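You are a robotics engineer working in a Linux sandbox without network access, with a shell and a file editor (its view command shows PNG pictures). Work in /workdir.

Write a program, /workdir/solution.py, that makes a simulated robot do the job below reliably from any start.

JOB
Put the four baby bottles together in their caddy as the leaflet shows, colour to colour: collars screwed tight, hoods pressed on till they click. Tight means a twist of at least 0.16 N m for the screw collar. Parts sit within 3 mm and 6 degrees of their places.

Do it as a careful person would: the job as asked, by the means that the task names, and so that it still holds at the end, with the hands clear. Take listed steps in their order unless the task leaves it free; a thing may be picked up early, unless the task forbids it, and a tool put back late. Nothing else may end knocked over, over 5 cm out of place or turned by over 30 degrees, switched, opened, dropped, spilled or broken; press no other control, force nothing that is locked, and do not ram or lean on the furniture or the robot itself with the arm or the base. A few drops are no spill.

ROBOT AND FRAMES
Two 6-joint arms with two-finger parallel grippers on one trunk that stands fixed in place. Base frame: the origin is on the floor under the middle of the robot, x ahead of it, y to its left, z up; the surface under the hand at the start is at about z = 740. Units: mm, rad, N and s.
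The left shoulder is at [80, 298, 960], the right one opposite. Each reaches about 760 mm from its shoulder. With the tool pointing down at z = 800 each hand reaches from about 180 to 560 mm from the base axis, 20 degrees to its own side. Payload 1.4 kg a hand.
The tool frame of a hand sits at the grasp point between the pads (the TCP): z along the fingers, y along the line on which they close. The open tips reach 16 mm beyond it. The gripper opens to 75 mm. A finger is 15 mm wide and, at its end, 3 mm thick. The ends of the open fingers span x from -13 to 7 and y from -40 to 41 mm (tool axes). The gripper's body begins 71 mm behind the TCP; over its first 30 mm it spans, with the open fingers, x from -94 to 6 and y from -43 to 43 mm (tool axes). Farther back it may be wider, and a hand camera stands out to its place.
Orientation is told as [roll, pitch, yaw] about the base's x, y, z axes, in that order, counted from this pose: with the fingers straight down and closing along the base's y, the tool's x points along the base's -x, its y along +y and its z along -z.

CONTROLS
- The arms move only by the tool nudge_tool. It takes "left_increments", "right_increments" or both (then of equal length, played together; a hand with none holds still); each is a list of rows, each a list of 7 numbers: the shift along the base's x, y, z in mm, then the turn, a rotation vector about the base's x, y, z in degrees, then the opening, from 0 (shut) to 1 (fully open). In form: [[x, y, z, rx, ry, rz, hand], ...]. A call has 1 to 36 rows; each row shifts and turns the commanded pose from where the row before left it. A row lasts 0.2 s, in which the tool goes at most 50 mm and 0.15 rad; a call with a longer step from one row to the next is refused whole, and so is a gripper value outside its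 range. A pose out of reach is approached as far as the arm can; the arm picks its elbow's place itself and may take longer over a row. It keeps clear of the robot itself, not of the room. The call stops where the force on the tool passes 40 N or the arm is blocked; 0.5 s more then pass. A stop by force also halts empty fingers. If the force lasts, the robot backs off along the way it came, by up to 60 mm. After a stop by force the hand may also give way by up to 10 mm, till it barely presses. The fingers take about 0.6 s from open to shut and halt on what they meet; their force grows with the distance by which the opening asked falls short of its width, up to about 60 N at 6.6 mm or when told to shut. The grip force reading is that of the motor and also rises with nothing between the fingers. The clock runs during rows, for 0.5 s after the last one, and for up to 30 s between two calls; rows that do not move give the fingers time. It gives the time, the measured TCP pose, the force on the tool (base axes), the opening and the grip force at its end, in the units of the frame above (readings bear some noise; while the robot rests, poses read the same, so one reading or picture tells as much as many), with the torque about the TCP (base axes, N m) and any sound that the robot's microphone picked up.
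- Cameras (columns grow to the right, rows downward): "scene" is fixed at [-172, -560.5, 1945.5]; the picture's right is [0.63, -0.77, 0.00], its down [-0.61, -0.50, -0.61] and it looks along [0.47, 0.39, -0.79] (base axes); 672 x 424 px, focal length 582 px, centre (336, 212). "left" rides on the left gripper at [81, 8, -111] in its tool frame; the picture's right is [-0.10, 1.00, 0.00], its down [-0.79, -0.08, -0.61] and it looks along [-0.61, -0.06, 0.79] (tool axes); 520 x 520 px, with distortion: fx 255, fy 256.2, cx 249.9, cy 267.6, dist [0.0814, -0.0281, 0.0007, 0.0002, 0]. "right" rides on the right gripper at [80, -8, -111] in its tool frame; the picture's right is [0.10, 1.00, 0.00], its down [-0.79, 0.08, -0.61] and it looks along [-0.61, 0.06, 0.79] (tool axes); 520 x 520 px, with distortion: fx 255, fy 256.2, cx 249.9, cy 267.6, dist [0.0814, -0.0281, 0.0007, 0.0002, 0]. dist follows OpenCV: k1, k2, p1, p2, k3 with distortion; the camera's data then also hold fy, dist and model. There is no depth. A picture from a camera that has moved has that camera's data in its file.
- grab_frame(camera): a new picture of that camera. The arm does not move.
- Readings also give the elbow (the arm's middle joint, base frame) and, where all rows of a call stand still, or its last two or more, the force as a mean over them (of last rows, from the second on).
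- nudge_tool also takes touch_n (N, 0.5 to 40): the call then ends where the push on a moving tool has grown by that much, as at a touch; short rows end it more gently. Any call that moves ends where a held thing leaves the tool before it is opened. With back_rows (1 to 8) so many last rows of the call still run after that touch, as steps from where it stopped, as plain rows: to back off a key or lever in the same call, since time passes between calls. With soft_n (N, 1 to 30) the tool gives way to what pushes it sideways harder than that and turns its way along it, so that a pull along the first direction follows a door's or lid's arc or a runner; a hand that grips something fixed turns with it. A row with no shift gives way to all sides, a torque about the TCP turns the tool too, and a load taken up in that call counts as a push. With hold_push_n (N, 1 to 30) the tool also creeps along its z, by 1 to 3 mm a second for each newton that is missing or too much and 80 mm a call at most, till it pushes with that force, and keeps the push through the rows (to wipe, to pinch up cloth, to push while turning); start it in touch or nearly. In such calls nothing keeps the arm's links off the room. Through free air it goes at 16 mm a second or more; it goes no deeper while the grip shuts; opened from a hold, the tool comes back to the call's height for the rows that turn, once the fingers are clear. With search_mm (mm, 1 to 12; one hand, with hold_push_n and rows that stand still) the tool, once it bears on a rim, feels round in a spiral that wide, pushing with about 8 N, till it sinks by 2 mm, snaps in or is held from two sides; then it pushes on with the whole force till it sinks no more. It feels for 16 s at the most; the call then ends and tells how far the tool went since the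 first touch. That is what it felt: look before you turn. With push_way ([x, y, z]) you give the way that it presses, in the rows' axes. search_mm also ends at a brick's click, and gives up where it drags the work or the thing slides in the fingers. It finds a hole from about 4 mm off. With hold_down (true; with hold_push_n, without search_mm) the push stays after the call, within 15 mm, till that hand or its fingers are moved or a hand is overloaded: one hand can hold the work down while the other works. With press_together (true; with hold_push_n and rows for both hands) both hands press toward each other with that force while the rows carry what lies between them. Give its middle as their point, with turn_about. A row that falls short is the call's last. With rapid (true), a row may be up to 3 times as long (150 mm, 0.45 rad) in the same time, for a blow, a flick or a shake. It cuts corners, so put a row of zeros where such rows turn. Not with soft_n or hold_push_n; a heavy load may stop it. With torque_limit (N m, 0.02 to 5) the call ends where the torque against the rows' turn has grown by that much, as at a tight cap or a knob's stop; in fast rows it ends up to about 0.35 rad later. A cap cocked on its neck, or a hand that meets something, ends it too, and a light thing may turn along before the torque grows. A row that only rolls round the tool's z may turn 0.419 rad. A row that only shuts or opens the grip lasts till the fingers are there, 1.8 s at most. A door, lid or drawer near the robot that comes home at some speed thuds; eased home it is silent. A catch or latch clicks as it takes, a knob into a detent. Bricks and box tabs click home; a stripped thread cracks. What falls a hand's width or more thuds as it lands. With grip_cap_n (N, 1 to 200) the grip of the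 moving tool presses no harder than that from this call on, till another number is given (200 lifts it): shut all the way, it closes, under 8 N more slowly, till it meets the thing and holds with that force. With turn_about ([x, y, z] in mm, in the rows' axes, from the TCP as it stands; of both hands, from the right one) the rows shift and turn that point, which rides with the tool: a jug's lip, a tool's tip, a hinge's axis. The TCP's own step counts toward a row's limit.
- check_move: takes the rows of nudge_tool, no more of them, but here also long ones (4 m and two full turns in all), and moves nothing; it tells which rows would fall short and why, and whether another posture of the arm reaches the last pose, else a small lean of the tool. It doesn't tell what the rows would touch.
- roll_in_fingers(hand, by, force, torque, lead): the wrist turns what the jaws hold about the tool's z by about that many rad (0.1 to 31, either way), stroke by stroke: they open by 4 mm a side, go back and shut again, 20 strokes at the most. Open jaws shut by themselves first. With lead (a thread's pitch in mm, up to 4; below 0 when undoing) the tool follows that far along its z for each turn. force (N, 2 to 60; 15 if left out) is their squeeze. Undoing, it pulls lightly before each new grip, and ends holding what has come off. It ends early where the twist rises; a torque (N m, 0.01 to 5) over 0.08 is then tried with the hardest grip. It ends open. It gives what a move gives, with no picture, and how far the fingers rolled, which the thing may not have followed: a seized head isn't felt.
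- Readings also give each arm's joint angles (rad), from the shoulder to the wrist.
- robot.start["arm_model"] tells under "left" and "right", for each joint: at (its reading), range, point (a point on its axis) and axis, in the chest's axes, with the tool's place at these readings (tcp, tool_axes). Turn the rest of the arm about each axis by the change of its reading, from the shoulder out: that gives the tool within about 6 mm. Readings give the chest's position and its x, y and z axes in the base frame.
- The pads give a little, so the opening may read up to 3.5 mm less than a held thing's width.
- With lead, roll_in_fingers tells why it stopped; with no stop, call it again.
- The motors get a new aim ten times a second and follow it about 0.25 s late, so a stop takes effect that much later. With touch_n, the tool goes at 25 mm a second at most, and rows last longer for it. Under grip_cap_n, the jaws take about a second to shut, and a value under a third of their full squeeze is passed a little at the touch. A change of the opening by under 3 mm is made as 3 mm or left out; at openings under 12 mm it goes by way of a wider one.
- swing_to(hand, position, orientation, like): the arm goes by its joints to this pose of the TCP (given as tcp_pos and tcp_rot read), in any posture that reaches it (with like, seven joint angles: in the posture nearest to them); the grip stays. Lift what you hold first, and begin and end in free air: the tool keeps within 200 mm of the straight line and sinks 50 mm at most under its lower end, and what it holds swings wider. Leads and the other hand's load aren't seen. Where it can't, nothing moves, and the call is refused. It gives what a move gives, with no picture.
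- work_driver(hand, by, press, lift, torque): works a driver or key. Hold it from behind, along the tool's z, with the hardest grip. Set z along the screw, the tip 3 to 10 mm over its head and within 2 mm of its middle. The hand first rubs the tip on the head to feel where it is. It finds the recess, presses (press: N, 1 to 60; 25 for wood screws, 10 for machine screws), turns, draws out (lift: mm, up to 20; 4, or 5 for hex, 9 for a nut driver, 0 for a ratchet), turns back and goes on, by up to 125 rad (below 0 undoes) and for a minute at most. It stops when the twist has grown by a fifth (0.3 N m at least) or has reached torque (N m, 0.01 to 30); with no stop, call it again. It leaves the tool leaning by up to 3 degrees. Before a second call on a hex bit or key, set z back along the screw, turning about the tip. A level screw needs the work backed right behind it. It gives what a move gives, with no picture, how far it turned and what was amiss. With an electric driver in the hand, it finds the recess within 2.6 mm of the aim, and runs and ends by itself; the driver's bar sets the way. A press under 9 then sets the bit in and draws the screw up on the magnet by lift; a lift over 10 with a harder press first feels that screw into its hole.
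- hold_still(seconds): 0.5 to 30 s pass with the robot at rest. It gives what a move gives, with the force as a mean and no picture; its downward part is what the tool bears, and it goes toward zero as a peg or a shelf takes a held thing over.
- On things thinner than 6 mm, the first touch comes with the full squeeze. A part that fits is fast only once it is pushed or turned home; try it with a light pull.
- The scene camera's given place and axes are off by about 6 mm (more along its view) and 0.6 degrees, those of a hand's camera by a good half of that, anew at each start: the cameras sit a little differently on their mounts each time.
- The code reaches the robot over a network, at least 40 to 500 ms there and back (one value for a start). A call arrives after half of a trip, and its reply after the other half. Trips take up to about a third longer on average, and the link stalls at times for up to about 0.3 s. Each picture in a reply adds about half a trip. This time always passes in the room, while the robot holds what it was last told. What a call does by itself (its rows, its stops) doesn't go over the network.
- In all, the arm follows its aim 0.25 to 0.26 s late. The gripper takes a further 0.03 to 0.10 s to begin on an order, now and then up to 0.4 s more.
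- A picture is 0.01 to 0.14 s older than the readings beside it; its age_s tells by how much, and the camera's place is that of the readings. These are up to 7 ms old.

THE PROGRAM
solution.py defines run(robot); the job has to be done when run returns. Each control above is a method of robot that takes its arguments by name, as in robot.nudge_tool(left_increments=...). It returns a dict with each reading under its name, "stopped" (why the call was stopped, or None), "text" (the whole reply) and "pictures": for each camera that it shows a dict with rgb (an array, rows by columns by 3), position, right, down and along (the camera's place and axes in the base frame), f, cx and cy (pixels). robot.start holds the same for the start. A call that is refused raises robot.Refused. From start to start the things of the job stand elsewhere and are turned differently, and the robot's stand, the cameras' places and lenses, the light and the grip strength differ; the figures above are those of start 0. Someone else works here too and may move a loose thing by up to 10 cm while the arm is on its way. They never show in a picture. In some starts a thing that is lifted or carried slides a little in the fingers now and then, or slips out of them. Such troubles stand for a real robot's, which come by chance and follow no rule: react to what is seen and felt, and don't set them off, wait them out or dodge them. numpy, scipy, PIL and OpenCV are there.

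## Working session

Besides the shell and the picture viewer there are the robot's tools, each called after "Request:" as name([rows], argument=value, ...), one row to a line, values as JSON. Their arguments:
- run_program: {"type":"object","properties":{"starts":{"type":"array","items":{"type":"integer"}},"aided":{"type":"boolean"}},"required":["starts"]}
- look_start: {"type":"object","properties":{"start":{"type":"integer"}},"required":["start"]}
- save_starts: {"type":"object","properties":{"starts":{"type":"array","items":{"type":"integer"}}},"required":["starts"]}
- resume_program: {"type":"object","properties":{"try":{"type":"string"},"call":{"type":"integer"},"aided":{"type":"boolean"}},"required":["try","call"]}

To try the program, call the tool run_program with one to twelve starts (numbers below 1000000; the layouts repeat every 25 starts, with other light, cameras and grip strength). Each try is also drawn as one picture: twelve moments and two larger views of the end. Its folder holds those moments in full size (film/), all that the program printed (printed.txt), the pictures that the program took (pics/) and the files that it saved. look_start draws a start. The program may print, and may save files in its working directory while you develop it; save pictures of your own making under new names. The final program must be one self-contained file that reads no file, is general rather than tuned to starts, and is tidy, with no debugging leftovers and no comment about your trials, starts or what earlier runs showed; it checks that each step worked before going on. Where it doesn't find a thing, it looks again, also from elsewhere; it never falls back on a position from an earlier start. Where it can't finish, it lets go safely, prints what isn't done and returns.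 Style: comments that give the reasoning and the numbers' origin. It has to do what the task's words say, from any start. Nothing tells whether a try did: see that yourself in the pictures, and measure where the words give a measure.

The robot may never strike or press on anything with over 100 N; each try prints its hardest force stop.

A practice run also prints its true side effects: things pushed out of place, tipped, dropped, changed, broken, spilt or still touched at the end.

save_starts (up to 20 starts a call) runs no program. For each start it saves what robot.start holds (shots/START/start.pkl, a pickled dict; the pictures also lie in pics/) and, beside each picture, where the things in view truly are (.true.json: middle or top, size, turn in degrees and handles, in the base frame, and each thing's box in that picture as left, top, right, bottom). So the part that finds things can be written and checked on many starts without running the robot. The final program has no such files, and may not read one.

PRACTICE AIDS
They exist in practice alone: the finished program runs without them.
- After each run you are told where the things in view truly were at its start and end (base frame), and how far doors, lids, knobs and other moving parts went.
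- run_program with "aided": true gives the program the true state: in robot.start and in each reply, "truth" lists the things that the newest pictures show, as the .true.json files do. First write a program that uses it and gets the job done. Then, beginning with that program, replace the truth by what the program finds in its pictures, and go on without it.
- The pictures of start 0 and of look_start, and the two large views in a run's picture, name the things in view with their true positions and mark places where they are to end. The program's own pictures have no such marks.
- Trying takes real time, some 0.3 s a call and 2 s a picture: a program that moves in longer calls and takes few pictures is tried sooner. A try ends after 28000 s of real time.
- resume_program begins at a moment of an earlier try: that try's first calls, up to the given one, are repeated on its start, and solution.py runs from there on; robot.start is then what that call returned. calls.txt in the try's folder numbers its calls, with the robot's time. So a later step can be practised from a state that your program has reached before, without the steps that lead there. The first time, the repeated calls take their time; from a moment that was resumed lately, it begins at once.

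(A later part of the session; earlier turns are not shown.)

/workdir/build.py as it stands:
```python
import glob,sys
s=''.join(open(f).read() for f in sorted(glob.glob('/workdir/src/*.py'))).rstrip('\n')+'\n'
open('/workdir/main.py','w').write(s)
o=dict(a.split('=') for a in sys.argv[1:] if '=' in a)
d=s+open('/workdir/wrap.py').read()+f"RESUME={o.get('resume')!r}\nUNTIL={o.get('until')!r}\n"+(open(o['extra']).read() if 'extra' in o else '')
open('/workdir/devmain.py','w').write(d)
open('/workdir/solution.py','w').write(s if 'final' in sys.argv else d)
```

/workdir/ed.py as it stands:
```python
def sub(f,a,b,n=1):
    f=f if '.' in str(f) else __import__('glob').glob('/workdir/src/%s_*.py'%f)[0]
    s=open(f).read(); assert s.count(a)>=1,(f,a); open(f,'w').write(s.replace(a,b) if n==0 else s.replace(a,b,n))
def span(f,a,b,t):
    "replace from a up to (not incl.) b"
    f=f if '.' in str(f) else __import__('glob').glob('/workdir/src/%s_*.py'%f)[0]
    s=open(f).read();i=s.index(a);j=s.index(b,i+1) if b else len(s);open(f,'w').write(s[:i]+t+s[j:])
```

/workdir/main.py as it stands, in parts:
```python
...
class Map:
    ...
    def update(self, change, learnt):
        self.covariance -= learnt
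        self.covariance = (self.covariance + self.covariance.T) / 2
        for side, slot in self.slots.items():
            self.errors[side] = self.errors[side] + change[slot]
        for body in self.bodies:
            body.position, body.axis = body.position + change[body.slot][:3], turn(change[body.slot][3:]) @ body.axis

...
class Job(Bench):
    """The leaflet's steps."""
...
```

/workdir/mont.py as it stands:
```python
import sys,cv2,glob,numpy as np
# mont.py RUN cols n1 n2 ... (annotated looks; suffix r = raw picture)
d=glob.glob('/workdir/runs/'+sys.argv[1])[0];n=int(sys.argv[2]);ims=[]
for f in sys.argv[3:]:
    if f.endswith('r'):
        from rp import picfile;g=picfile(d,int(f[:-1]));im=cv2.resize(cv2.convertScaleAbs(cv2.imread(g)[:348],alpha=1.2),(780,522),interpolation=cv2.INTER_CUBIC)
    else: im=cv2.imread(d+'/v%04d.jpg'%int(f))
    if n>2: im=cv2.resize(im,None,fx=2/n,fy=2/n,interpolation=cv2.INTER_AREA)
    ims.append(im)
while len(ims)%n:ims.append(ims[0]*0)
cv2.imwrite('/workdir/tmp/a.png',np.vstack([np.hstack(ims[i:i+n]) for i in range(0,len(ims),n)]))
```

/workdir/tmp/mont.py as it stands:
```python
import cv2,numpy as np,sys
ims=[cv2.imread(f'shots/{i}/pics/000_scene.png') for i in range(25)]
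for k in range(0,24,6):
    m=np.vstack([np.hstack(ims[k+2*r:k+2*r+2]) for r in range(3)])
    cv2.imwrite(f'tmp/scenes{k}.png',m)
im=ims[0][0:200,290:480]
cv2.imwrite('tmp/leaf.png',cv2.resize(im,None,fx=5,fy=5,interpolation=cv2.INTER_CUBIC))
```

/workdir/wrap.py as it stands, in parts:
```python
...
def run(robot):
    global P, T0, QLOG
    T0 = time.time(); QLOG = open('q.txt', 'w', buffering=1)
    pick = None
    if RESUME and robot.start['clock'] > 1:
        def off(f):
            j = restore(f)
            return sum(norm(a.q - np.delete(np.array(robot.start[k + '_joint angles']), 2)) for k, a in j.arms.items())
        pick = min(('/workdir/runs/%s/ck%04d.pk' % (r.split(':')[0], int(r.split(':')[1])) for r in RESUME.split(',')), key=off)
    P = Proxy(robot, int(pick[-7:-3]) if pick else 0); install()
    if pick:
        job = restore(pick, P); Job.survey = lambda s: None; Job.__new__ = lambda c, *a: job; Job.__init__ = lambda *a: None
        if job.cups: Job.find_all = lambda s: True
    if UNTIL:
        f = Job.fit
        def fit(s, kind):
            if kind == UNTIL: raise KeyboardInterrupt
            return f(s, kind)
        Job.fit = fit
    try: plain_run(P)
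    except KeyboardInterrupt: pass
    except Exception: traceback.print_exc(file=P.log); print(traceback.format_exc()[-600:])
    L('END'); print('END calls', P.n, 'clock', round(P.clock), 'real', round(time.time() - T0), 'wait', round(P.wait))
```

Request:
run_program(starts=[15,17,1,12,2,16], aided=true)

```text
start 15: the program ran to its end; ended at 158 s after 83 calls; force stops 0; side effects: none; picture: runs/057_start15/film.png
truly, at the start (base frame, mm): bottle caddy middle [532.0, 10.0, 756.0], turned -90.0 degrees; baby bottle middle [557.0, 498.0, 790.0], turned -59.0 degrees; vent tube middle [419.0, -496.0, 753.0], turned -160.0 degrees; teat middle [493.0, -238.0, 760.0], turned -175.0 degrees; baby bottle middle [559.0, 333.0, 790.0], turned 19.0 degrees; vent tube middle [488.0, -497.0, 755.0], turned 10.0 degrees; teat middle [393.0, -123.0, 760.0], turned -179.0 degrees; baby bottle middle [502.0, 242.0, 790.0], turned 72.0 degrees; vent tube middle [597.0, -236.0, 753.0], turned -133.0 degrees; teat middle [619.0, -293.0, 760.0], turned -106.0 degrees; baby bottle middle [806.0, 329.0, 790.0], turned 125.0 degrees; vent tube middle [522.0, -342.0, 753.0], turned -41.0 degrees; teat middle [615.0, -155.0, 760.0], turned 162.0 degrees; screw collar middle [305.0, -294.0, 749.0], turned -21.0 degrees; bottle hood middle [434.0, 397.0, 764.0], turned -26.0 degrees; screw collar middle [406.0, -219.0, 749.0], turned 149.0 degrees
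truly, at the end (base frame, mm): bottle caddy middle [532.0, 10.0, 756.0], turned -90.0 degrees; baby bottle middle [557.0, 498.0, 790.0], turned -59.0 degrees; baby bottle middle [559.0, 333.0, 790.0], turned 19.0 degrees; baby bottle middle [502.0, 242.0, 790.0], turned 72.0 degrees; vent tube middle [597.0, -236.0, 753.0], turned -133.0 degrees; teat middle [619.0, -293.0, 760.0], turned -106.0 degrees; baby bottle middle [806.0, 329.0, 790.0], turned 125.0 degrees; vent tube middle [522.0, -342.0, 753.0], turned -41.0 degrees; teat middle [615.0, -155.0, 760.0], turned 162.0 degrees; bottle hood middle [434.0, 397.0, 764.0], turned -26.0 degrees; screw collar middle [291.0, 62.0, 749.0], turned 162.0 degrees; screw collar middle [363.0, 278.0, 749.0], turned 82.0 degrees; bottle hood middle [318.0, -112.0, 764.0], turned -78.0 degrees
drag True 613 56 [-92.  40.   0.] False
Trying again: the purple collar is not where it was.
END calls 83 clock 158 real 88 wait 67

start 17: the program ran to its end; ended at 157 s after 85 calls; force stops 0; side effects: none; picture: runs/057_start17/film.png
truly, at the start (base frame, mm): bottle caddy middle [501.0, 47.0, 756.0], turned -96.0 degrees; baby bottle middle [643.0, 516.0, 790.0], turned 146.0 degrees; vent tube middle [518.0, -271.0, 753.0], turned -123.0 degrees; teat middle [655.0, -177.0, 760.0], turned 166.0 degrees; baby bottle middle [378.0, 219.0, 790.0], turned 178.0 degrees; vent tube middle [415.0, -219.0, 753.0], turned -31.0 degrees; teat middle [392.0, 132.0, 760.0], turned -7.0 degrees; baby bottle middle [445.0, 418.0, 790.0], turned 140.0 degrees; vent tube middle [613.0, -316.0, 753.0], turned 50.0 degrees; teat middle [424.0, -410.0, 760.0], turned 90.0 degrees; baby bottle middle [444.0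, 548.0, 790.0], turned -82.0 degrees; vent tube middle [315.0, -164.0, 753.0], turned -62.0 degrees; teat middle [601.0, -16.0, 760.0], turned 89.0 degrees; screw collar middle [301.0, -307.0, 749.0], turned 101.0 degrees; bottle hood middle [262.0, 239.0, 764.0], turned -137.0 degrees; screw collar middle [740.0, -180.0, 749.0], turned -20.0 degrees
truly, at the end (base frame, mm): bottle caddy middle [501.0, 47.0, 756.0], turned -96.0 degrees; baby bottle middle [643.0, 516.0, 790.0], turned 146.0 degrees; vent tube middle [518.0, -271.0, 753.0], turned -123.0 degrees; teat middle [655.0, -177.0, 760.0], turned 166.0 degrees; baby bottle middle [378.0, 219.0, 790.0], turned 178.0 degrees; vent tube middle [415.0, -219.0, 753.0], turned -31.0 degrees; teat middle [392.0, 132.0, 760.0], turned -7.0 degrees; baby bottle middle [445.0, 418.0, 790.0], turned 140.0 degrees; vent tube middle [613.0, -316.0, 753.0], turned 50.0 degrees; teat middle [424.0, -410.0, 760.0], turned 90.0 degrees; baby bottle middle [444.0, 548.0, 790.0], turned -82.0 degrees; vent tube middle [315.0, -164.0, 753.0], turned -62.0 degrees; teat middle [601.0, -16.0, 760.0], turned 89.0 degrees; screw collar middle [301.0, -307.0, 749.0], turned 101.0 degrees; bottle hood middle [262.0, 239.0, 764.0], turned -137.0 degrees; screw collar middle [388.0, 38.0, 749.0], turned 8.0 degrees
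drag True 660 58 [-26. -19.   0.] True
END calls 85 clock 157 real 82 wait 63

start 1: the program ran to its end; ended at 147 s after 80 calls; force stops 0; side effects: none; picture: runs/057_start1/film.png
truly, at the start (base frame, mm): bottle caddy middle [546.0, 72.0, 756.0], turned -91.0 degrees; baby bottle middle [448.0, 56.0, 790.0], turned -24.0 degrees; vent tube middle [573.0, -410.0, 753.0], turned -154.0 degrees; teat middle [759.0, -341.0, 760.0], turned 165.0 degrees; baby bottle middle [389.0, 439.0, 790.0], turned 174.0 degrees; vent tube middle [423.0, -374.0, 753.0], turned -104.0 degrees; teat middle [445.0, -34.0, 760.0], turned -82.0 degrees; baby bottle middle [686.0, 243.0, 790.0], turned -163.0 degrees; vent tube middle [497.0, -397.0, 753.0], turned -75.0 degrees; teat middle [670.0, -3.0, 760.0], turned 117.0 degrees; baby bottle middle [512.0, 466.0, 790.0], turned 55.0 degrees; vent tube middle [369.0, -297.0, 753.0], turned -87.0 degrees; teat middle [556.0, -146.0, 760.0], turned 21.0 degrees; screw collar middle [359.0, -146.0, 749.0], turned 83.0 degrees; bottle hood middle [403.0, 306.0, 764.0], turned 78.0 degrees; screw collar middle [484.0, -197.0, 749.0], turned 3.0 degrees
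truly, at the end (base frame, mm): bottle caddy middle [546.0, 72.0, 756.0], turned -91.0 degrees; baby bottle middle [448.0, 56.0, 790.0], turned -24.0 degrees; vent tube middle [573.0, -410.0, 753.0], turned -154.0 degrees; teat middle [759.0, -341.0, 760.0], turned 165.0 degrees; baby bottle middle [389.0, 439.0, 790.0], turned 174.0 degrees; vent tube middle [423.0, -374.0, 753.0], turned -104.0 degrees; teat middle [445.0, -34.0, 760.0], turned -82.0 degrees; baby bottle middle [686.0, 243.0, 790.0], turned -163.0 degrees; vent tube middle [497.0, -397.0, 753.0], turned -75.0 degrees; teat middle [670.0, -3.0, 760.0], turned 117.0 degrees; baby bottle middle [512.0, 466.0, 790.0], turned 55.0 degrees; vent tube middle [369.0, -297.0, 753.0], turned -87.0 degrees; teat middle [556.0, -146.0, 760.0], turned 21.0 degrees; screw collar middle [359.0, -146.0, 749.0], turned 83.0 degrees; bottle hood middle [403.0, 306.0, 764.0], turned 78.0 degrees; screw collar middle [484.0, -197.0, 749.0], turned 3.0 degrees
drag True 640 56 [-35.   5.  -0.] True
END calls 80 clock 146 real 78 wait 61

start 12: the program ran to its end; ended at 184 s after 83 calls; force stops 0; side effects: none; picture: runs/057_start12/film.png
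truly, at the start (base frame, mm): bottle caddy middle [482.0, -90.0, 756.0], turned -90.0 degrees; baby bottle middle [360.0, -39.0, 790.0], turned -79.0 degrees; vent tube middle [544.0, -555.0, 753.0], turned -76.0 degrees; teat middle [272.0, -315.0, 760.0], turned -85.0 degrees; baby bottle middle [355.0, 74.0, 790.0], turned -128.0 degrees; vent tube middle [456.0, -559.0, 753.0], turned -66.0 degrees; teat middle [541.0, -379.0, 760.0], turned 64.0 degrees; baby bottle middle [674.0, 293.0, 790.0], turned 121.0 degrees; vent tube middle [341.0, -315.0, 753.0], turned 74.0 degrees; teat middle [398.0, -237.0, 760.0], turned 39.0 degrees; baby bottle middle [402.0, 231.0, 790.0], turned 36.0 degrees; vent tube middle [267.0, -540.0, 753.0], turned -174.0 degrees; teat middle [593.0, -269.0, 760.0], turned 96.0 degrees; screw collar middle [253.0, -389.0, 749.0], turned -17.0 degrees; bottle hood middle [292.0, 360.0, 764.0], turned -180.0 degrees; screw collar middle [261.0, -33.0, 749.0], turned 122.0 degrees
truly, at the end (base frame, mm): bottle caddy middle [482.0, -90.0, 756.0], turned -90.0 degrees; baby bottle middle [360.0, -39.0, 790.0], turned -79.0 degrees; vent tube middle [544.0, -555.0, 753.0], turned -76.0 degrees; teat middle [272.0, -315.0, 760.0], turned -85.0 degrees; baby bottle middle [355.0, 74.0, 790.0], turned -128.0 degrees; vent tube middle [456.0, -559.0, 753.0], turned -66.0 degrees; teat middle [541.0, -379.0, 760.0], turned 64.0 degrees; baby bottle middle [674.0, 293.0, 790.0], turned 121.0 degrees; vent tube middle [341.0, -315.0, 753.0], turned 74.0 degrees; teat middle [398.0, -237.0, 760.0], turned 39.0 degrees; baby bottle middle [402.0, 231.0, 790.0], turned 36.0 degrees; vent tube middle [267.0, -540.0, 753.0], turned -174.0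 degrees; teat middle [593.0, -269.0, 760.0], turned 96.0 degrees; screw collar middle [253.0, -389.0, 749.0], turned -17.0 degrees; bottle hood middle [292.0, 360.0, 764.0], turned -180.0 degrees; screw collar middle [261.0, -33.0, 749.0], turned 122.0 degrees
drag True 544 60 [-78.  33.  -0.] True
END calls 83 clock 183 real 91 wait 71

start 2: the program ran to its end; ended at 150 s after 80 calls; force stops 0; side effects: none; picture: runs/057_start2/film.png
truly, at the start (base frame, mm): bottle caddy middle [538.0, 81.0, 756.0], turned -97.0 degrees; baby bottle middle [502.0, 353.0, 790.0], turned 70.0 degrees; vent tube middle [407.0, -272.0, 753.0], turned -106.0 degrees; teat middle [323.0, -222.0, 760.0], turned 110.0 degrees; baby bottle middle [392.0, 130.0, 790.0], turned 163.0 degrees; vent tube middle [341.0, -107.0, 753.0], turned -87.0 degrees; teat middle [380.0, -454.0, 760.0], turned -167.0 degrees; baby bottle middle [728.0, 350.0, 790.0], turned -160.0 degrees; vent tube middle [472.0, -390.0, 753.0], turned 97.0 degrees; teat middle [755.0, -364.0, 760.0], turned -104.0 degrees; baby bottle middle [346.0, 386.0, 790.0], turned -53.0 degrees; vent tube middle [564.0, -297.0, 793.0], turned -119.0 degrees; teat middle [717.0, -213.0, 760.0], turned 94.0 degrees; screw collar middle [295.0, -11.0, 749.0], turned -162.0 degrees; bottle hood middle [588.0, 358.0, 764.0], turned -7.0 degrees; screw collar middle [676.0, -293.0, 749.0], turned -150.0 degrees
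truly, at the end (base frame, mm): bottle caddy middle [538.0, 81.0, 756.0], turned -97.0 degrees; baby bottle middle [502.0, 353.0, 790.0], turned 70.0 degrees; baby bottle middle [392.0, 130.0, 790.0], turned 163.0 degrees; vent tube middle [341.0, -107.0, 753.0], turned -87.0 degrees; baby bottle middle [728.0, 350.0, 790.0], turned -160.0 degrees; vent tube middle [472.0, -390.0, 753.0], turned 97.0 degrees; teat middle [755.0, -364.0, 760.0], turned -104.0 degrees; baby bottle middle [346.0, 386.0, 790.0], turned -53.0 degrees; vent tube middle [564.0, -297.0, 793.0], turned -119.0 degrees; teat middle [717.0, -213.0, 760.0], turned 94.0 degrees; screw collar middle [295.0, -11.0, 749.0], turned -162.0 degrees; bottle hood middle [588.0, 358.0, 764.0], turned -7.0 degrees; screw collar middle [396.0, -43.0, 749.0], turned -106.0 degrees; bottle hood middle [308.0, 195.0, 764.0], turned 103.0 degrees; screw collar middle [577.0, -192.0, 749.0], turned 2.0 degrees; bottle hood middle [298.0, 103.0, 764.0], turned -55.0 degrees
drag True 590 56 [-31.  17.   0.] True
END calls 80 clock 150 real 78 wait 61

start 16: the program ran to its end; ended at 162 s after 79 calls; force stops 0; side effects: none; picture: runs/057_start16/film.png
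truly, at the start (base frame, mm): bottle caddy middle [532.0, -40.0, 756.0], turned -90.0 degrees; baby bottle middle [633.0, 161.0, 790.0], turned -117.0 degrees; vent tube middle [520.0, -525.0, 753.0], turned 122.0 degrees; teat middle [650.0, -373.0, 760.0], turned -55.0 degrees; baby bottle middle [372.0, 268.0, 790.0], turned 58.0 degrees; vent tube middle [430.0, -513.0, 753.0], turned 8.0 degrees; teat middle [490.0, -339.0, 760.0], turned 4.0 degrees; baby bottle middle [408.0, 158.0, 790.0], turned -29.0 degrees; vent tube middle [422.0, -338.0, 753.0], turned -130.0 degrees; teat middle [573.0, -311.0, 760.0], turned 163.0 degrees; baby bottle middle [543.0, 211.0, 790.0], turned -170.0 degrees; vent tube middle [615.0, -467.0, 753.0], turned 50.0 degrees; teat middle [766.0, -288.0, 760.0], turned -25.0 degrees; screw collar middle [288.0, -367.0, 749.0], turned 74.0 degrees; bottle hood middle [285.0, 99.0, 764.0], turned 79.0 degrees; screw collar middle [414.0, -152.0, 749.0], turned -151.0 degrees
truly, at the end (base frame, mm): bottle caddy middle [532.0, -40.0, 756.0], turned -90.0 degrees; baby bottle middle [633.0, 161.0, 790.0], turned -117.0 degrees; vent tube middle [520.0, -525.0, 753.0], turned 122.0 degrees; teat middle [650.0, -373.0, 760.0], turned -55.0 degrees; baby bottle middle [372.0, 268.0, 790.0], turned 58.0 degrees; vent tube middle [430.0, -513.0, 753.0], turned 8.0 degrees; teat middle [490.0, -339.0, 760.0], turned 4.0 degrees; baby bottle middle [408.0, 158.0, 790.0], turned -29.0 degrees; vent tube middle [422.0, -338.0, 753.0], turned -130.0 degrees; teat middle [573.0, -311.0, 760.0], turned 163.0 degrees; baby bottle middle [543.0, 211.0, 790.0], turned -170.0 degrees; vent tube middle [615.0, -467.0, 753.0], turned 50.0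 degrees; teat middle [766.0, -288.0, 760.0], turned -25.0 degrees; bottle hood middle [285.0, 99.0, 764.0], turned 79.0 degrees; screw collar middle [414.0, -152.0, 749.0], turned -151.0 degrees; bottle hood middle [414.0, 70.0, 764.0], turned 76.0 degrees
drag True 591 56 [-14. -33.  -0.] True
END calls 79 clock 162 real 83 wait 64
```

```bash
cd /workdir && W=170 ./lg 057_start15 38 70 . | head -30; cat > tmp/x8.py <<'E'
E
python3 build.py resume=056_start24:494 until=collar; ./py mont.py 057_start15 3 $(grep ' look ' runs/057_start15/log.txt | awk '$1>46 && $1<62 {print $1}' | tail -6)
```

```text
 38 68 look r n5
 41 77 look l n3
 43 81 look l n3
 43 81 found {'bottle': 4, 'vent': 4, 'teat': 4, 'collar': 4, 'hood': 4} 24
 43 81 == drag 709 real 47 wait 33
 43 81 drag purple collar [762.1 -400.9 740.] t0 s4
 44 86 approach right purple collar [762.1 -400.9 740.] t0 s4 q [-16. 136. 81. 11. 175. 182.]
 46 90 look r n1 | +purple collar [762.2 -400.8 739.9] t0 s5 
 48 94 look r n1 | +purple collar [762. -400.8 740.] t0 s6 T [4. 4.8 0.] tilt 0
 50 97 look r n1 | +purple collar [761.8 -400.9 740.] t0 s7 T [4.2 4.9 0.] tilt 0
 52 99 look r n1 | +purple collar [761.9 -400.8 740.] t0 s8 T [4.1 4.8 0.] tilt 0
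 56 110 look r n2 | -purple collar [669.8 -361.4 740.] t0 s8 
 58 112 FETCH purple collar [669.8 -361.4 740.] t0 s8 0.5131206450598197
 58 112 take grip 3 lean 36.0 open 72 cost 0.3 0.3 RELAY [355. 210. 740.] [0. 0. 1.]
 58 112 approach right purple collar [669.8 -361.4 740.] t0 s8 q [-10. 120. 90. 41. 159. 12.]
 60 117 look r n2 | Xpurple collar [669.8 -361.5 739.9] t0 s8 T [68.2 -23.5 0.1] tilt 0
 60 117 TROUBLE the purple collar is not where it was
 61 120 FETCH purple collar [733.1 -388.9 740.1] t0 s2 1.7120938927545444
 61 120 take grip 3 lean 48.0 open 72 cost 1.2 0.5 RELAY [355. 270. 740.] [0. 0. 1.]
 61 120 approach right purple collar [733.1 -388.9 740.1] t0 s2 q [-14. 141. 59. 31. 156. 9.]
 63 122 look r n1 | +purple collar [732.9 -389. 740.1] t0 s3 T [5.1 4. -0.1] tilt 0
 65 125 look r n1 | +purple collar [733.1 -389. 740.1] t0 s4 T [4.9 4. -0.1] tilt 0
 68 133 settle 3 off [-0.5 -0.4 -1.8]
 69 133 look r n0 | -purple collar [733.1 -389. 740.1] t0 s4 T [4.9 4. -0.1] tilt 0
 70 133 look r n1 | +purple collar [733.9 -389. 740.] t0 s5 T [4.1 4. 0.] tilt 0
```

Request:
resume_program(try="056_start24", call=494, aided=true)

```text
start 24: the program ran to its end; ended at 2520 s after 589 calls; force stops 0; side effects: none; picture: runs/058_start24/film.png
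truly, at the start (base frame, mm): bottle caddy middle [582.0, 60.0, 756.0], turned -90.0 degrees; baby bottle middle [355.0, 279.0, 790.0], turned -166.0 degrees; vent tube middle [308.0, -314.0, 750.0], turned 70.0 degrees; teat middle [608.0, -435.0, 760.0], turned -90.0 degrees; baby bottle middle [452.0, 168.0, 790.0], turned -146.0 degrees; vent tube middle [495.0, -325.0, 794.0], turned -90.0 degrees; teat middle [482.0, -76.0, 760.0], turned -173.0 degrees; baby bottle middle [454.0, 274.0, 790.0], turned 6.0 degrees; vent tube middle [705.0, -52.0, 758.0], turned -90.0 degrees; teat middle [679.0, 122.0, 760.0], turned 94.0 degrees; baby bottle middle [631.0, 402.0, 790.0], turned -150.0 degrees; vent tube middle [674.0, -225.0, 753.0], turned 97.0 degrees; teat middle [402.0, -34.0, 760.0], turned 139.0 degrees; screw collar middle [492.0, -483.0, 749.0], turned -87.0 degrees; bottle hood middle [741.0, 433.0, 764.0], turned 95.0 degrees; screw collar middle [546.0, -163.0, 749.0], turned 75.0 degrees
truly, at the end (base frame, mm): bottle caddy middle [541.0, 67.0, 756.0], turned -110.0 degrees; baby bottle middle [581.0, 197.0, 804.0], turned 177.0 degrees; vent tube middle [455.0, 47.0, 780.0], turned 119.0 degrees; teat middle [496.0, 95.0, 752.0], turned 162.0 degrees; baby bottle middle [413.0, 119.0, 766.0], turned 29.0 degrees; vent tube middle [369.0, -65.0, 754.0], turned 83.0 degrees; teat middle [338.0, 3.0, 752.0], turned 33.0 degrees; baby bottle middle [511.0, 35.0, 798.0], turned -108.0 degrees; vent tube middle [400.0, 152.0, 756.0], turned -2.0 degrees; teat middle [473.0, 224.0, 752.0], turned 45.0 degrees; baby bottle middle [387.0, -83.0, 766.0], turned 44.0 degrees; vent tube middle [363.0, 318.0, 753.0], turned 176.0 degrees; teat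 middle [576.0, 285.0, 752.0], turned 92.0 degrees; screw collar middle [492.0, -483.0, 749.0], turned -87.0 degrees; bottle hood middle [741.0, 433.0, 764.0], turned 95.0 degrees; screw collar middle [546.0, -163.0, 749.0], turned 75.0 degrees
Trying again: the tan teat is not where it was.
Trying again: the left arm stopped: something is in the way.
Trying again: the tan teat is not where it was.
Trying again: the tan teat cannot be put there as it lies in the fingers.
Trying again: the tan teat is not where it was.
Trying again: the left arm stopped: something is in the way.
Trying again: the left arm stopped: something is in the way.
Trying again: the left arm stopped: something is in the way.
Trying again: the left arm stopped: something is in the way.
Trying again: the right arm stopped: something is in the way.
Trying again: the tan teat is not where it was.
Trying again: there is no way to stand the tan teat up.
Trying again: the right arm stopped: something is in the way.
Trying again: the tan teat is not where it was.
Trying again: the tan teat is not where it was.
Trying again: the left arm stopped: something is in the way.
Giving up: too many tries went wrong.
Not done on the teal bottle: teat, collar, hood.
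Not done on the pink bottle: collar, hood.
Not done on the yellow bottle: collar, hood.
Not done on the purple bottle: collar, hood.
END calls 1083 clock 2520 real 982 wait 772
```

```bash
cd /workdir && W=200 ./lg 058_start24 494 600 . | grep -v 'search' | head -70
```

```text
 494 1171 == fit bottle real 0 wait 0
 494 1171 == fit vent real 0 wait 0
 494 1171 == fit teat real 0 wait 0
 494 1171 set_aside purple collar [427.7 55.1 740.] t0 s67
 494 1171 take grip 3 lean 30.0 open 72 cost 0.2 0.2 RELAY [370. 525. 740.] [0. 0. 1.]
 495 1182 approach left purple collar [427.7 55.1 740.] t0 s67 q [59. 66. 194. 8. 167. 14.]
 497 1187 look l n3 | +purple collar [427.7 55.1 740.] t0 s68 
 499 1191 look l n3 | +purple collar [427.7 55.1 740.] t0 s69 
 501 1194 look l n2 | +purple collar [427.7 55.1 740.] t0 s70 
 503 1197 look l n2 | +purple collar [427.7 55.1 740.] t0 s71 
 504 1200 shut 52.2 25.6
 505 1201 line [0.7 0.7 -75.5] w 52.2
 506 1201 look l n1 load ok in [6.6 -0.1 19.9] a-30.0 w52.2 at [427.5 55.8 759.4] 0.79/134 | Xpurple collar [427.7 55.1 740.] t0 s71 
 506 1201 put q [-63. 51. 222. -6. 160. -1.] [370. 525. 740.] [0. 0. 1.]
 508 1208 look l n2 load ok in [6.5 -0.1 20.3] a-30.4 w52.2 at [368.7 526. 765.1] 0.79/134 0.69/117
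 515 1219 look l n4 | +purple collar [369.7 525.3 740.4] t0 s2 
 515 1219 SHIFTED_CADDY tan teat [684.2 115.4 740.7] t1 s48
 515 1219 == fit teat real 26 wait 19
 515 1219 take grip 4.5 lean 48.0 open 52 cost 1.5 0.5 seat [558.3 159.3 849.3] [0. 0. 1.]
 515 1219 approach left tan teat [684.2 115.4 740.7] t1 s48 q [19. 132. 77. 35. 114. -46.]
 517 1225 look l n0 | -tan teat [684.2 115.4 740.7] t1 s48 T [-5.2 6.6 -0.7] tilt 0
 519 1229 look l n0 | -tan teat [684.2 115.4 740.7] t1 s48 T [-5.2 6.6 -0.7] tilt 0
 519 1229 TROUBLE the tan teat is not where it was
 520 1232 == fit teat real 32 wait 24
 522 1236 look l n3
 524 1240 look l n3
 524 1240 == fit teat real 38 wait 27
 524 1240 take grip 4.5 lean 24.0 open 52 cost 0.5 0.2 seat [558.3 159.3 849.3] [0. 0. 1.]
 524 1240 approach left tan teat [557.2 103.6 853.1] t0 s2a q [40. 98. 80. 107. 182. 59.]
 526 1246 look l n4 | +tan teat [559. 101.4 850.9] t0 s3a T [-5. 4.6 -0.9] tilt 0
 528 1250 look l n4 | +tan teat [558.9 101.3 850.7] t0 s4a T [-4.9 4.7 -0.7] tilt 0
 530 1254 look l n3 | -tan teat [558.7 101.2 850.5] t0 s4a T [-4.7 4.8 -0.5] tilt 0
 532 1257 look l n2 | -tan teat [558.7 101.2 850.6] t0 s4a T [-4.7 4.8 -0.6] tilt 0
 533 1260 shut 30.0 7.0
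 534 1261 line [-0.9 2.1 -87.6] w 30.0
 535 1261 look l n3 load ok in [6.6 0. 23.6] a-23.6 w30.0 at [557.4 101.7 864.7] T [-4.7 4.1 -0.7] tilt 1 0.69/117 1.00/43 | Xtan teat [558.7 101.2 850.6] t0 s4a T [-6. 4.6 13.4] tilt 1
 535 1261 put q [22. 89. 98. 100. 130. -67.] [558.3 159.3 849.3] [0. 0. 1.]
 537 1266 look l n1 load ok in [6.1 -0.3 24.2] a-19.7 w30.0 at [555.2 153.4 877.2] T [-11.1 10.9 -0.] tilt 20 1.00/43 0.56/31 | Xteal bottle [558.2 159.3 747.8] t0 s35 T [24.8 23.7 0.2] tilt 0
 541 1274 look l n2 load ok in [-4.8 -0.6 30.5] a30.3 w30.0 at [566.2 150. 858.8] T [-24.2 28.3 4.4] tilt 38 0.77/46 0.69/42 | Xteal bottle [558.2 159.3 747.8] t0 s35 T [25.8 23.7 0.2] tilt 0
 541 1274 SLID
 542 1277 put q [1. 85. 122. 98. 105. 186.] [558.3 159.3 849.3] [0. 0. 1.]
 544 1284 look l n4 load ok in [-3. -1.2 30.3] a28.6 w29.6 at [558.4 158.7 877.4] T [-3. 4.8 7.5] tilt 25 0.69/42 0.51/31 | Xteal bottle [558.2 159.3 747.8] t0 s35 T [25.8 23.7 0.2] tilt 0
 548 1292 look l n4 load ok in [-2.6 -1.2 30.4] a28.1 w29.6 at [559.1 159.5 862.4] T [-1.6 4.1 7.7] tilt 32 0.51/31 0.52/33 | Xteal bottle [558.2 159.3 747.8] t0 s35 T [25.8 23.7 0.2] tilt 0
 552 1297 look l n6 | Xteal bottle [558.2 159.3 747.8] t0 s35 T [25.8 23.7 0.2] tilt 0 | Xtan teat [559.1 159.5 849.3] t0 s1 T [-7.7 -3.2 4.6] tilt 49
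 552 1297 == fit teat real 82 wait 67
 552 1297 take grip 4.5 lean 36.0 open 52 cost 0.7 3.5 seat [558.2 159.3 849.3] [0. 0. 1.]
 552 1297 approach left tan teat [530.7 25.8 851.1] t0 s11a q [61. 87. 107. 81. 203. 74.]
 554 1304 look l n5 | +tan teat [528.8 24.1 850.8] t1 s12a T [-2.8 5.9 -0.8] tilt 0
 556 1307 look l n4 | +tan teat [528.8 23.9 851.] t1 s13a T [-2.8 6.1 -1.] tilt 0
 558 1311 look l n2 | -tan teat [528.7 23.9 851.] t1 s13a T [-2.7 6.1 -1.] tilt 0
 561 1316 look l n1 | -tan teat [528.7 23.9 851.] t1 s13a T [-2.7 6.1 -1.] tilt 0
 562 1320 shut 31.8 6.6
 563 1321 line [-1.2 -0.1 -81.9] w 31.8
 564 1321 look l n2 load ok in [10.7 -0. 19.7] a-36.6 w31.8 at [527.4 23.8 870.7] T [-1.4 6.2 -0.7] tilt 0 0.52/33 0.84/26 | Xtan teat [528.7 23.9 851.] t1 s13a T [-2.7 6.1 19.] tilt 0
 564 1321 put q [26. 63. 153. 40. 158. -3.] [558.2 159.3 849.3] [0. 0. 1.]
 566 1325 look l n3 load ok in [9.9 -0.1 20.] a-33.2 w31.8 at [561.8 160. 883.2] T [-2.5 5.1 -1.1] tilt 1 0.84/26 1.00/25 | Xteal bottle [558.2 159.3 747.8] t0 s35 T [25.8 23.7 0.2] tilt 0
 570 1336 settle 4 off [1. 1.3 1.4]
 573 1342 TROUBLE the left arm stopped: something is in the way
 575 1344 look l n4 load UNSEEN in [9.9 -0.1 20.] a-33.2 w31.8 at [567.5 163.6 893.2] T [12.2 8.3 1.] tilt 33 1.00/25 - | Xteal bottle [558.2 159.3 747.8] t0 s35 T [25.8 23.7 0.2] tilt 0
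 575 1344 put q [4. 47. 233. -18. 160. -0.] [430. 285. 739.5] [0. 0. 1.]
 578 1350 look l n1 load UNSEEN in [9.9 -0.1 20.] a-33.2 w31.8 at [428.9 286.8 765.9] T [11.7 13.8 0.8] tilt 35 - 0.65/39
 584 1365 settle 5 off [3.8 -0.2 3.]
 589 1371 look l n4 | +tan teat [432.1 283. 739.8] t0 s2 T [-7.1 5. 0.2] tilt 0
 589 1371 == fit teat real 131 wait 113
 589 1371 seated False [-5.6 -5. 106.8] tan teat [552.6 154.3 854.6] t52 s3a
 589 1371 inspect [552.6 154.3 854.6]
 592 1375 look l n6 | +tan teat [430.8 283.2 740.6] t0 s3 T [-5.8 4.8 -0.6] tilt 0
 594 1379 look l n5 | -tan teat [430.9 283.2 740.5] t0 s3 T [-5.9 4.8 -0.5] tilt 0
 594 1379 seated False [-4.8 -5.6 106.2] tan teat [553.5 153.8 854.] t53 s5a
 594 1379 take grip 4.5 lean 48.0 open 52 cost 1.0 0.5 seat [558.2 159.3 849.3] [0. 0. 1.]
```

View /workdir/runs/058_start24/film.png

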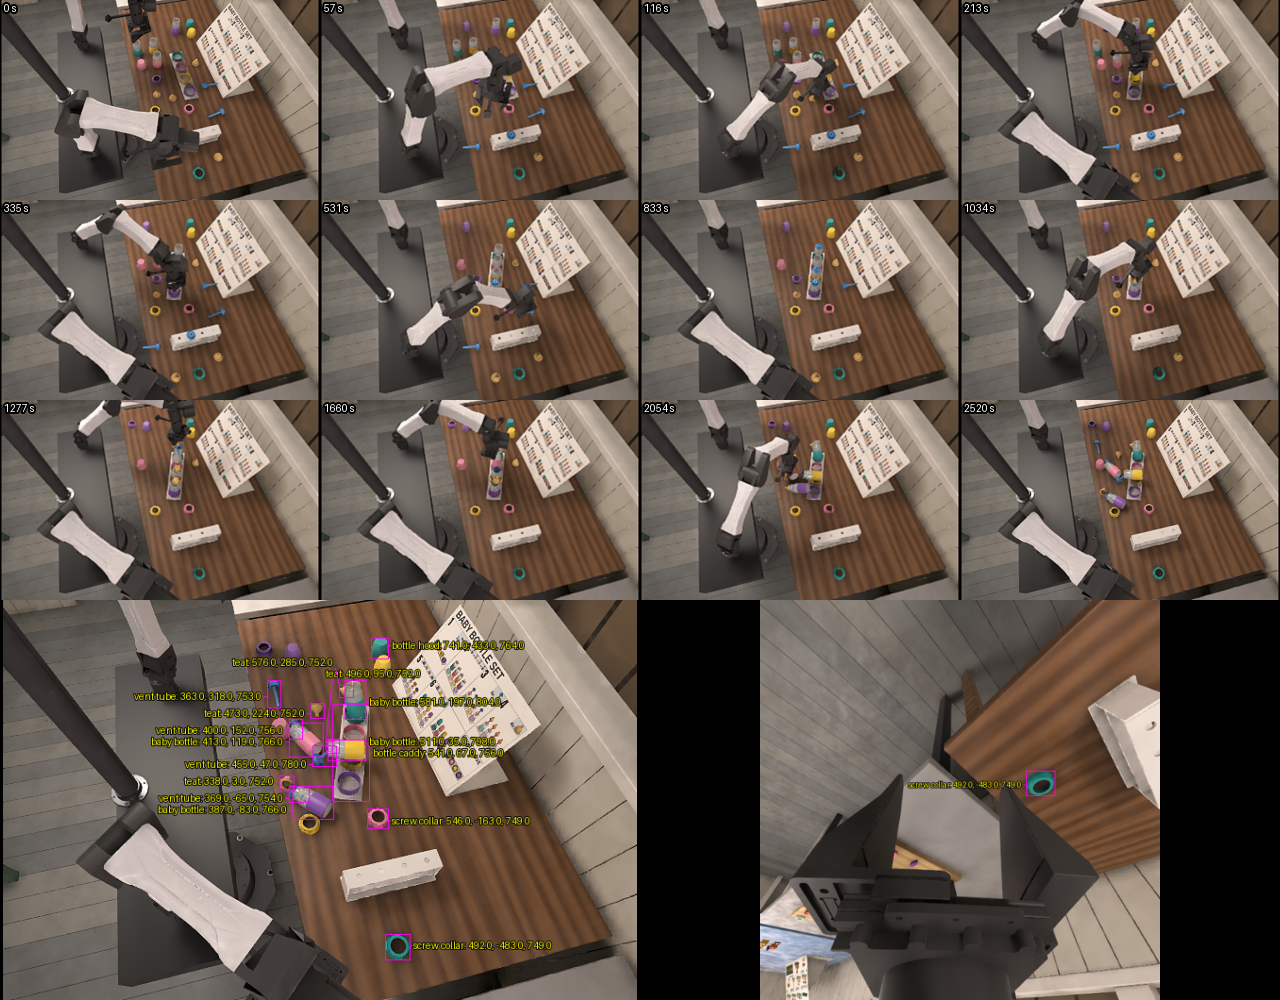

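```bash
cd /workdir && python3 - <<'E'
from ed import *
sub('wrap.py',"Job.__new__ = lambda c, *a: job; Job.__init__ = lambda *a: None","Job.__init__ = lambda s, *a: vars(s).update(vars(job))")
E
python3 build.py resume=056_start24:494 until=collar
```

```text
(no output)
```

Request:
resume_program(try="056_start24", call=494, aided=true)

```text
start 24: the program ran to its end; ended at 3450 s after 1222 calls; force stops 0; side effects: none; picture: runs/059_start24/film.png
truly, at the start (base frame, mm): bottle caddy middle [582.0, 60.0, 756.0], turned -90.0 degrees; baby bottle middle [355.0, 279.0, 790.0], turned -166.0 degrees; vent tube middle [308.0, -314.0, 750.0], turned 70.0 degrees; teat middle [608.0, -435.0, 760.0], turned -90.0 degrees; baby bottle middle [452.0, 168.0, 790.0], turned -146.0 degrees; vent tube middle [495.0, -325.0, 794.0], turned -90.0 degrees; teat middle [482.0, -76.0, 760.0], turned -173.0 degrees; baby bottle middle [454.0, 274.0, 790.0], turned 6.0 degrees; vent tube middle [705.0, -52.0, 758.0], turned -90.0 degrees; teat middle [679.0, 122.0, 760.0], turned 94.0 degrees; baby bottle middle [631.0, 402.0, 790.0], turned -150.0 degrees; vent tube middle [674.0, -225.0, 753.0], turned 97.0 degrees; teat middle [402.0, -34.0, 760.0], turned 139.0 degrees; screw collar middle [492.0, -483.0, 749.0], turned -87.0 degrees; bottle hood middle [741.0, 433.0, 764.0], turned 95.0 degrees; screw collar middle [546.0, -163.0, 749.0], turned 75.0 degrees
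truly, at the end (base frame, mm): bottle caddy middle [528.0, 74.0, 756.0], turned -110.0 degrees; baby bottle middle [572.0, 188.0, 798.0], turned -175.0 degrees; vent tube middle [514.0, 36.0, 816.0], turned 65.0 degrees; teat middle [514.0, 36.0, 870.0], turned -11.0 degrees; baby bottle middle [542.0, 112.0, 798.0], turned -167.0 degrees; vent tube middle [485.0, -42.0, 816.0], turned -51.0 degrees; teat middle [486.0, -42.0, 870.0], turned -172.0 degrees; baby bottle middle [514.0, 36.0, 798.0], turned -17.0 degrees; vent tube middle [542.0, 112.0, 816.0], turned 112.0 degrees; teat middle [546.0, 351.0, 760.0], turned 154.0 degrees; baby bottle middle [486.0, -42.0, 798.0], turned -179.0 degrees; vent tube middle [573.0, 187.0, 816.0], turned 99.0 degrees; teat middle [541.0, 111.0, 870.0], turned 125.0 degrees; screw collar middle [492.0, -483.0, 749.0], turned -87.0 degrees; bottle hood middle [741.0, 433.0, 764.0], turned 95.0 degrees; screw collar middle [546.0, -163.0, 749.0], turned 75.0 degrees
Trying again: the caddy was not found again.
Trying again: the pink bottle is not where it was.
Giving up: too many tries went wrong.
Not done on the teal bottle: teat, collar, hood.
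Not done on the pink bottle: collar, hood.
Not done on the yellow bottle: collar, hood.
Not done on the purple bottle: collar, hood.
END calls 1716 clock 3449 real 1632 wait 1469
```

```bash
cd /workdir && W=170 ./lg 059_start24 494 900 'caddy|SHIFT|TROUBLE|set_aside' | head -70
```

```text
 494 1171 set_aside purple collar [427.7 55.1 740.] t0 s67
 515 1215 SHIFTED_CADDY tan teat [684.1 115.5 740.8] t1 s48
 515 1215 slide_caddy [513.9 79.9] -111.0
 530 1250 find_caddy
 547 1288 TROUBLE the caddy was not found again
 547 1288 slide_caddy [507.4 83.] -113.0
 563 1327 find_caddy
 565 1330 caddy [532.2 68.2] -110.0 home [53.5 20.3]
 565 1330 set_aside tan teat [684.1 115.5 740.7] t0 s61
 587 1370 SHIFTED_CADDY tan teat [684.1 115.4 740.7] t0 s64
 587 1370 == caddy [532.3 68.1] [529, 523, 531, 499]
 587 1370 slide_caddy [548.4 74.] -110.0
 604 1408 find_caddy
 606 1411 caddy [531.7 68.] -111.0 home [54.1 20.5]
 606 1411 == caddy [531.7 68.] [529, 523, 530, 498]
 606 1411 slide_caddy [542.4 62.] -110.0
 627 1454 find_caddy
 629 1458 caddy [531.6 67.8] -110.0 home [54. 20.3]
 629 1458 == caddy [531.6 67.8] [528, 523, 531, 498]
 629 1458 slide_caddy [548.4 74.] -110.0
 643 1490 find_caddy
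 645 1493 caddy [531.4 67.7] -111.0 home [54.3 20.6]
 645 1493 == caddy [531.4 67.7] [529, 523, 530, 497]
 645 1493 slide_caddy [548.4 74.] -110.0
 658 1516 find_caddy
 660 1520 caddy [532.3 68.4] -110.0 home [53.5 20.3]
 660 1520 == caddy [532.3 68.4] [529, 523, 531, 499]
 660 1520 slide_caddy [548.4 74.] -110.0
 672 1540 find_caddy
 674 1543 caddy [532.6 68.1] -111.0 home [53.2 20.4]
 674 1543 == caddy [532.6 68.1] [529, 524, 531, 499]
 674 1543 slide_caddy [542.4 62.] -110.0
 687 1566 find_caddy
 689 1569 caddy [532.8 67.7] -111.0 home [52.9 20.4]
 689 1569 == caddy [532.8 67.7] [529, 525, 531, 498]
 689 1569 slide_caddy [548.4 74.] -110.0
 702 1593 find_caddy
 704 1596 caddy [532.1 68.] -111.0 home [53.6 20.6]
 704 1596 == caddy [532.1 68.] [529, 524, 530, 498]
 704 1596 slide_caddy [548.4 74.] -110.0
 717 1619 find_caddy
 719 1622 caddy [531.7 67.7] -111.0 home [54. 20.8]
 719 1622 == caddy [531.7 67.7] [529, 524, 530, 498]
 719 1622 slide_caddy [548.4 74.] -110.0
 735 1652 find_caddy
 737 1656 caddy [532.7 68.1] -111.0 home [53. 20.5]
 737 1656 == caddy [532.7 68.1] [529, 525, 531, 499]
 737 1656 slide_caddy [548.4 74.] -110.0
 751 1680 find_caddy
 753 1684 caddy [532.9 68.2] -111.0 home [52.9 20.5]
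 753 1684 == caddy [532.9 68.2] [529, 525, 531, 499]
 753 1684 slide_caddy [548.4 74.] -110.0
 768 1711 find_caddy
 770 1714 caddy [532.4 68.6] -111.0 home [53.5 20.4]
 770 1714 == caddy [532.4 68.6] [529, 524, 531, 499]
 770 1714 slide_caddy [548.4 74.] -110.0
 788 1755 find_caddy
 790 1758 caddy [532.6 68.3] -111.0 home [53.2 20.5]
 790 1758 == caddy [532.6 68.3] [529, 524, 531, 499]
 790 1758 slide_caddy [548.4 74.] -110.0
 803 1782 find_caddy
 805 1785 caddy [532.4 68.1] -111.0 home [53.3 20.5]
 805 1785 == caddy [532.4 68.1] [529, 524, 530, 499]
 805 1785 slide_caddy [542.4 62.] -110.0
 818 1808 find_caddy
 820 1811 caddy [532.9 68.3] -111.0 home [53. 20.4]
 820 1811 == caddy [532.9 68.3] [529, 524, 532, 499]
 820 1811 slide_caddy [548.4 74.] -110.0
 833 1841 find_caddy
 835 1844 caddy [532.6 68.3] -111.0 home [53.2 20.4]
```

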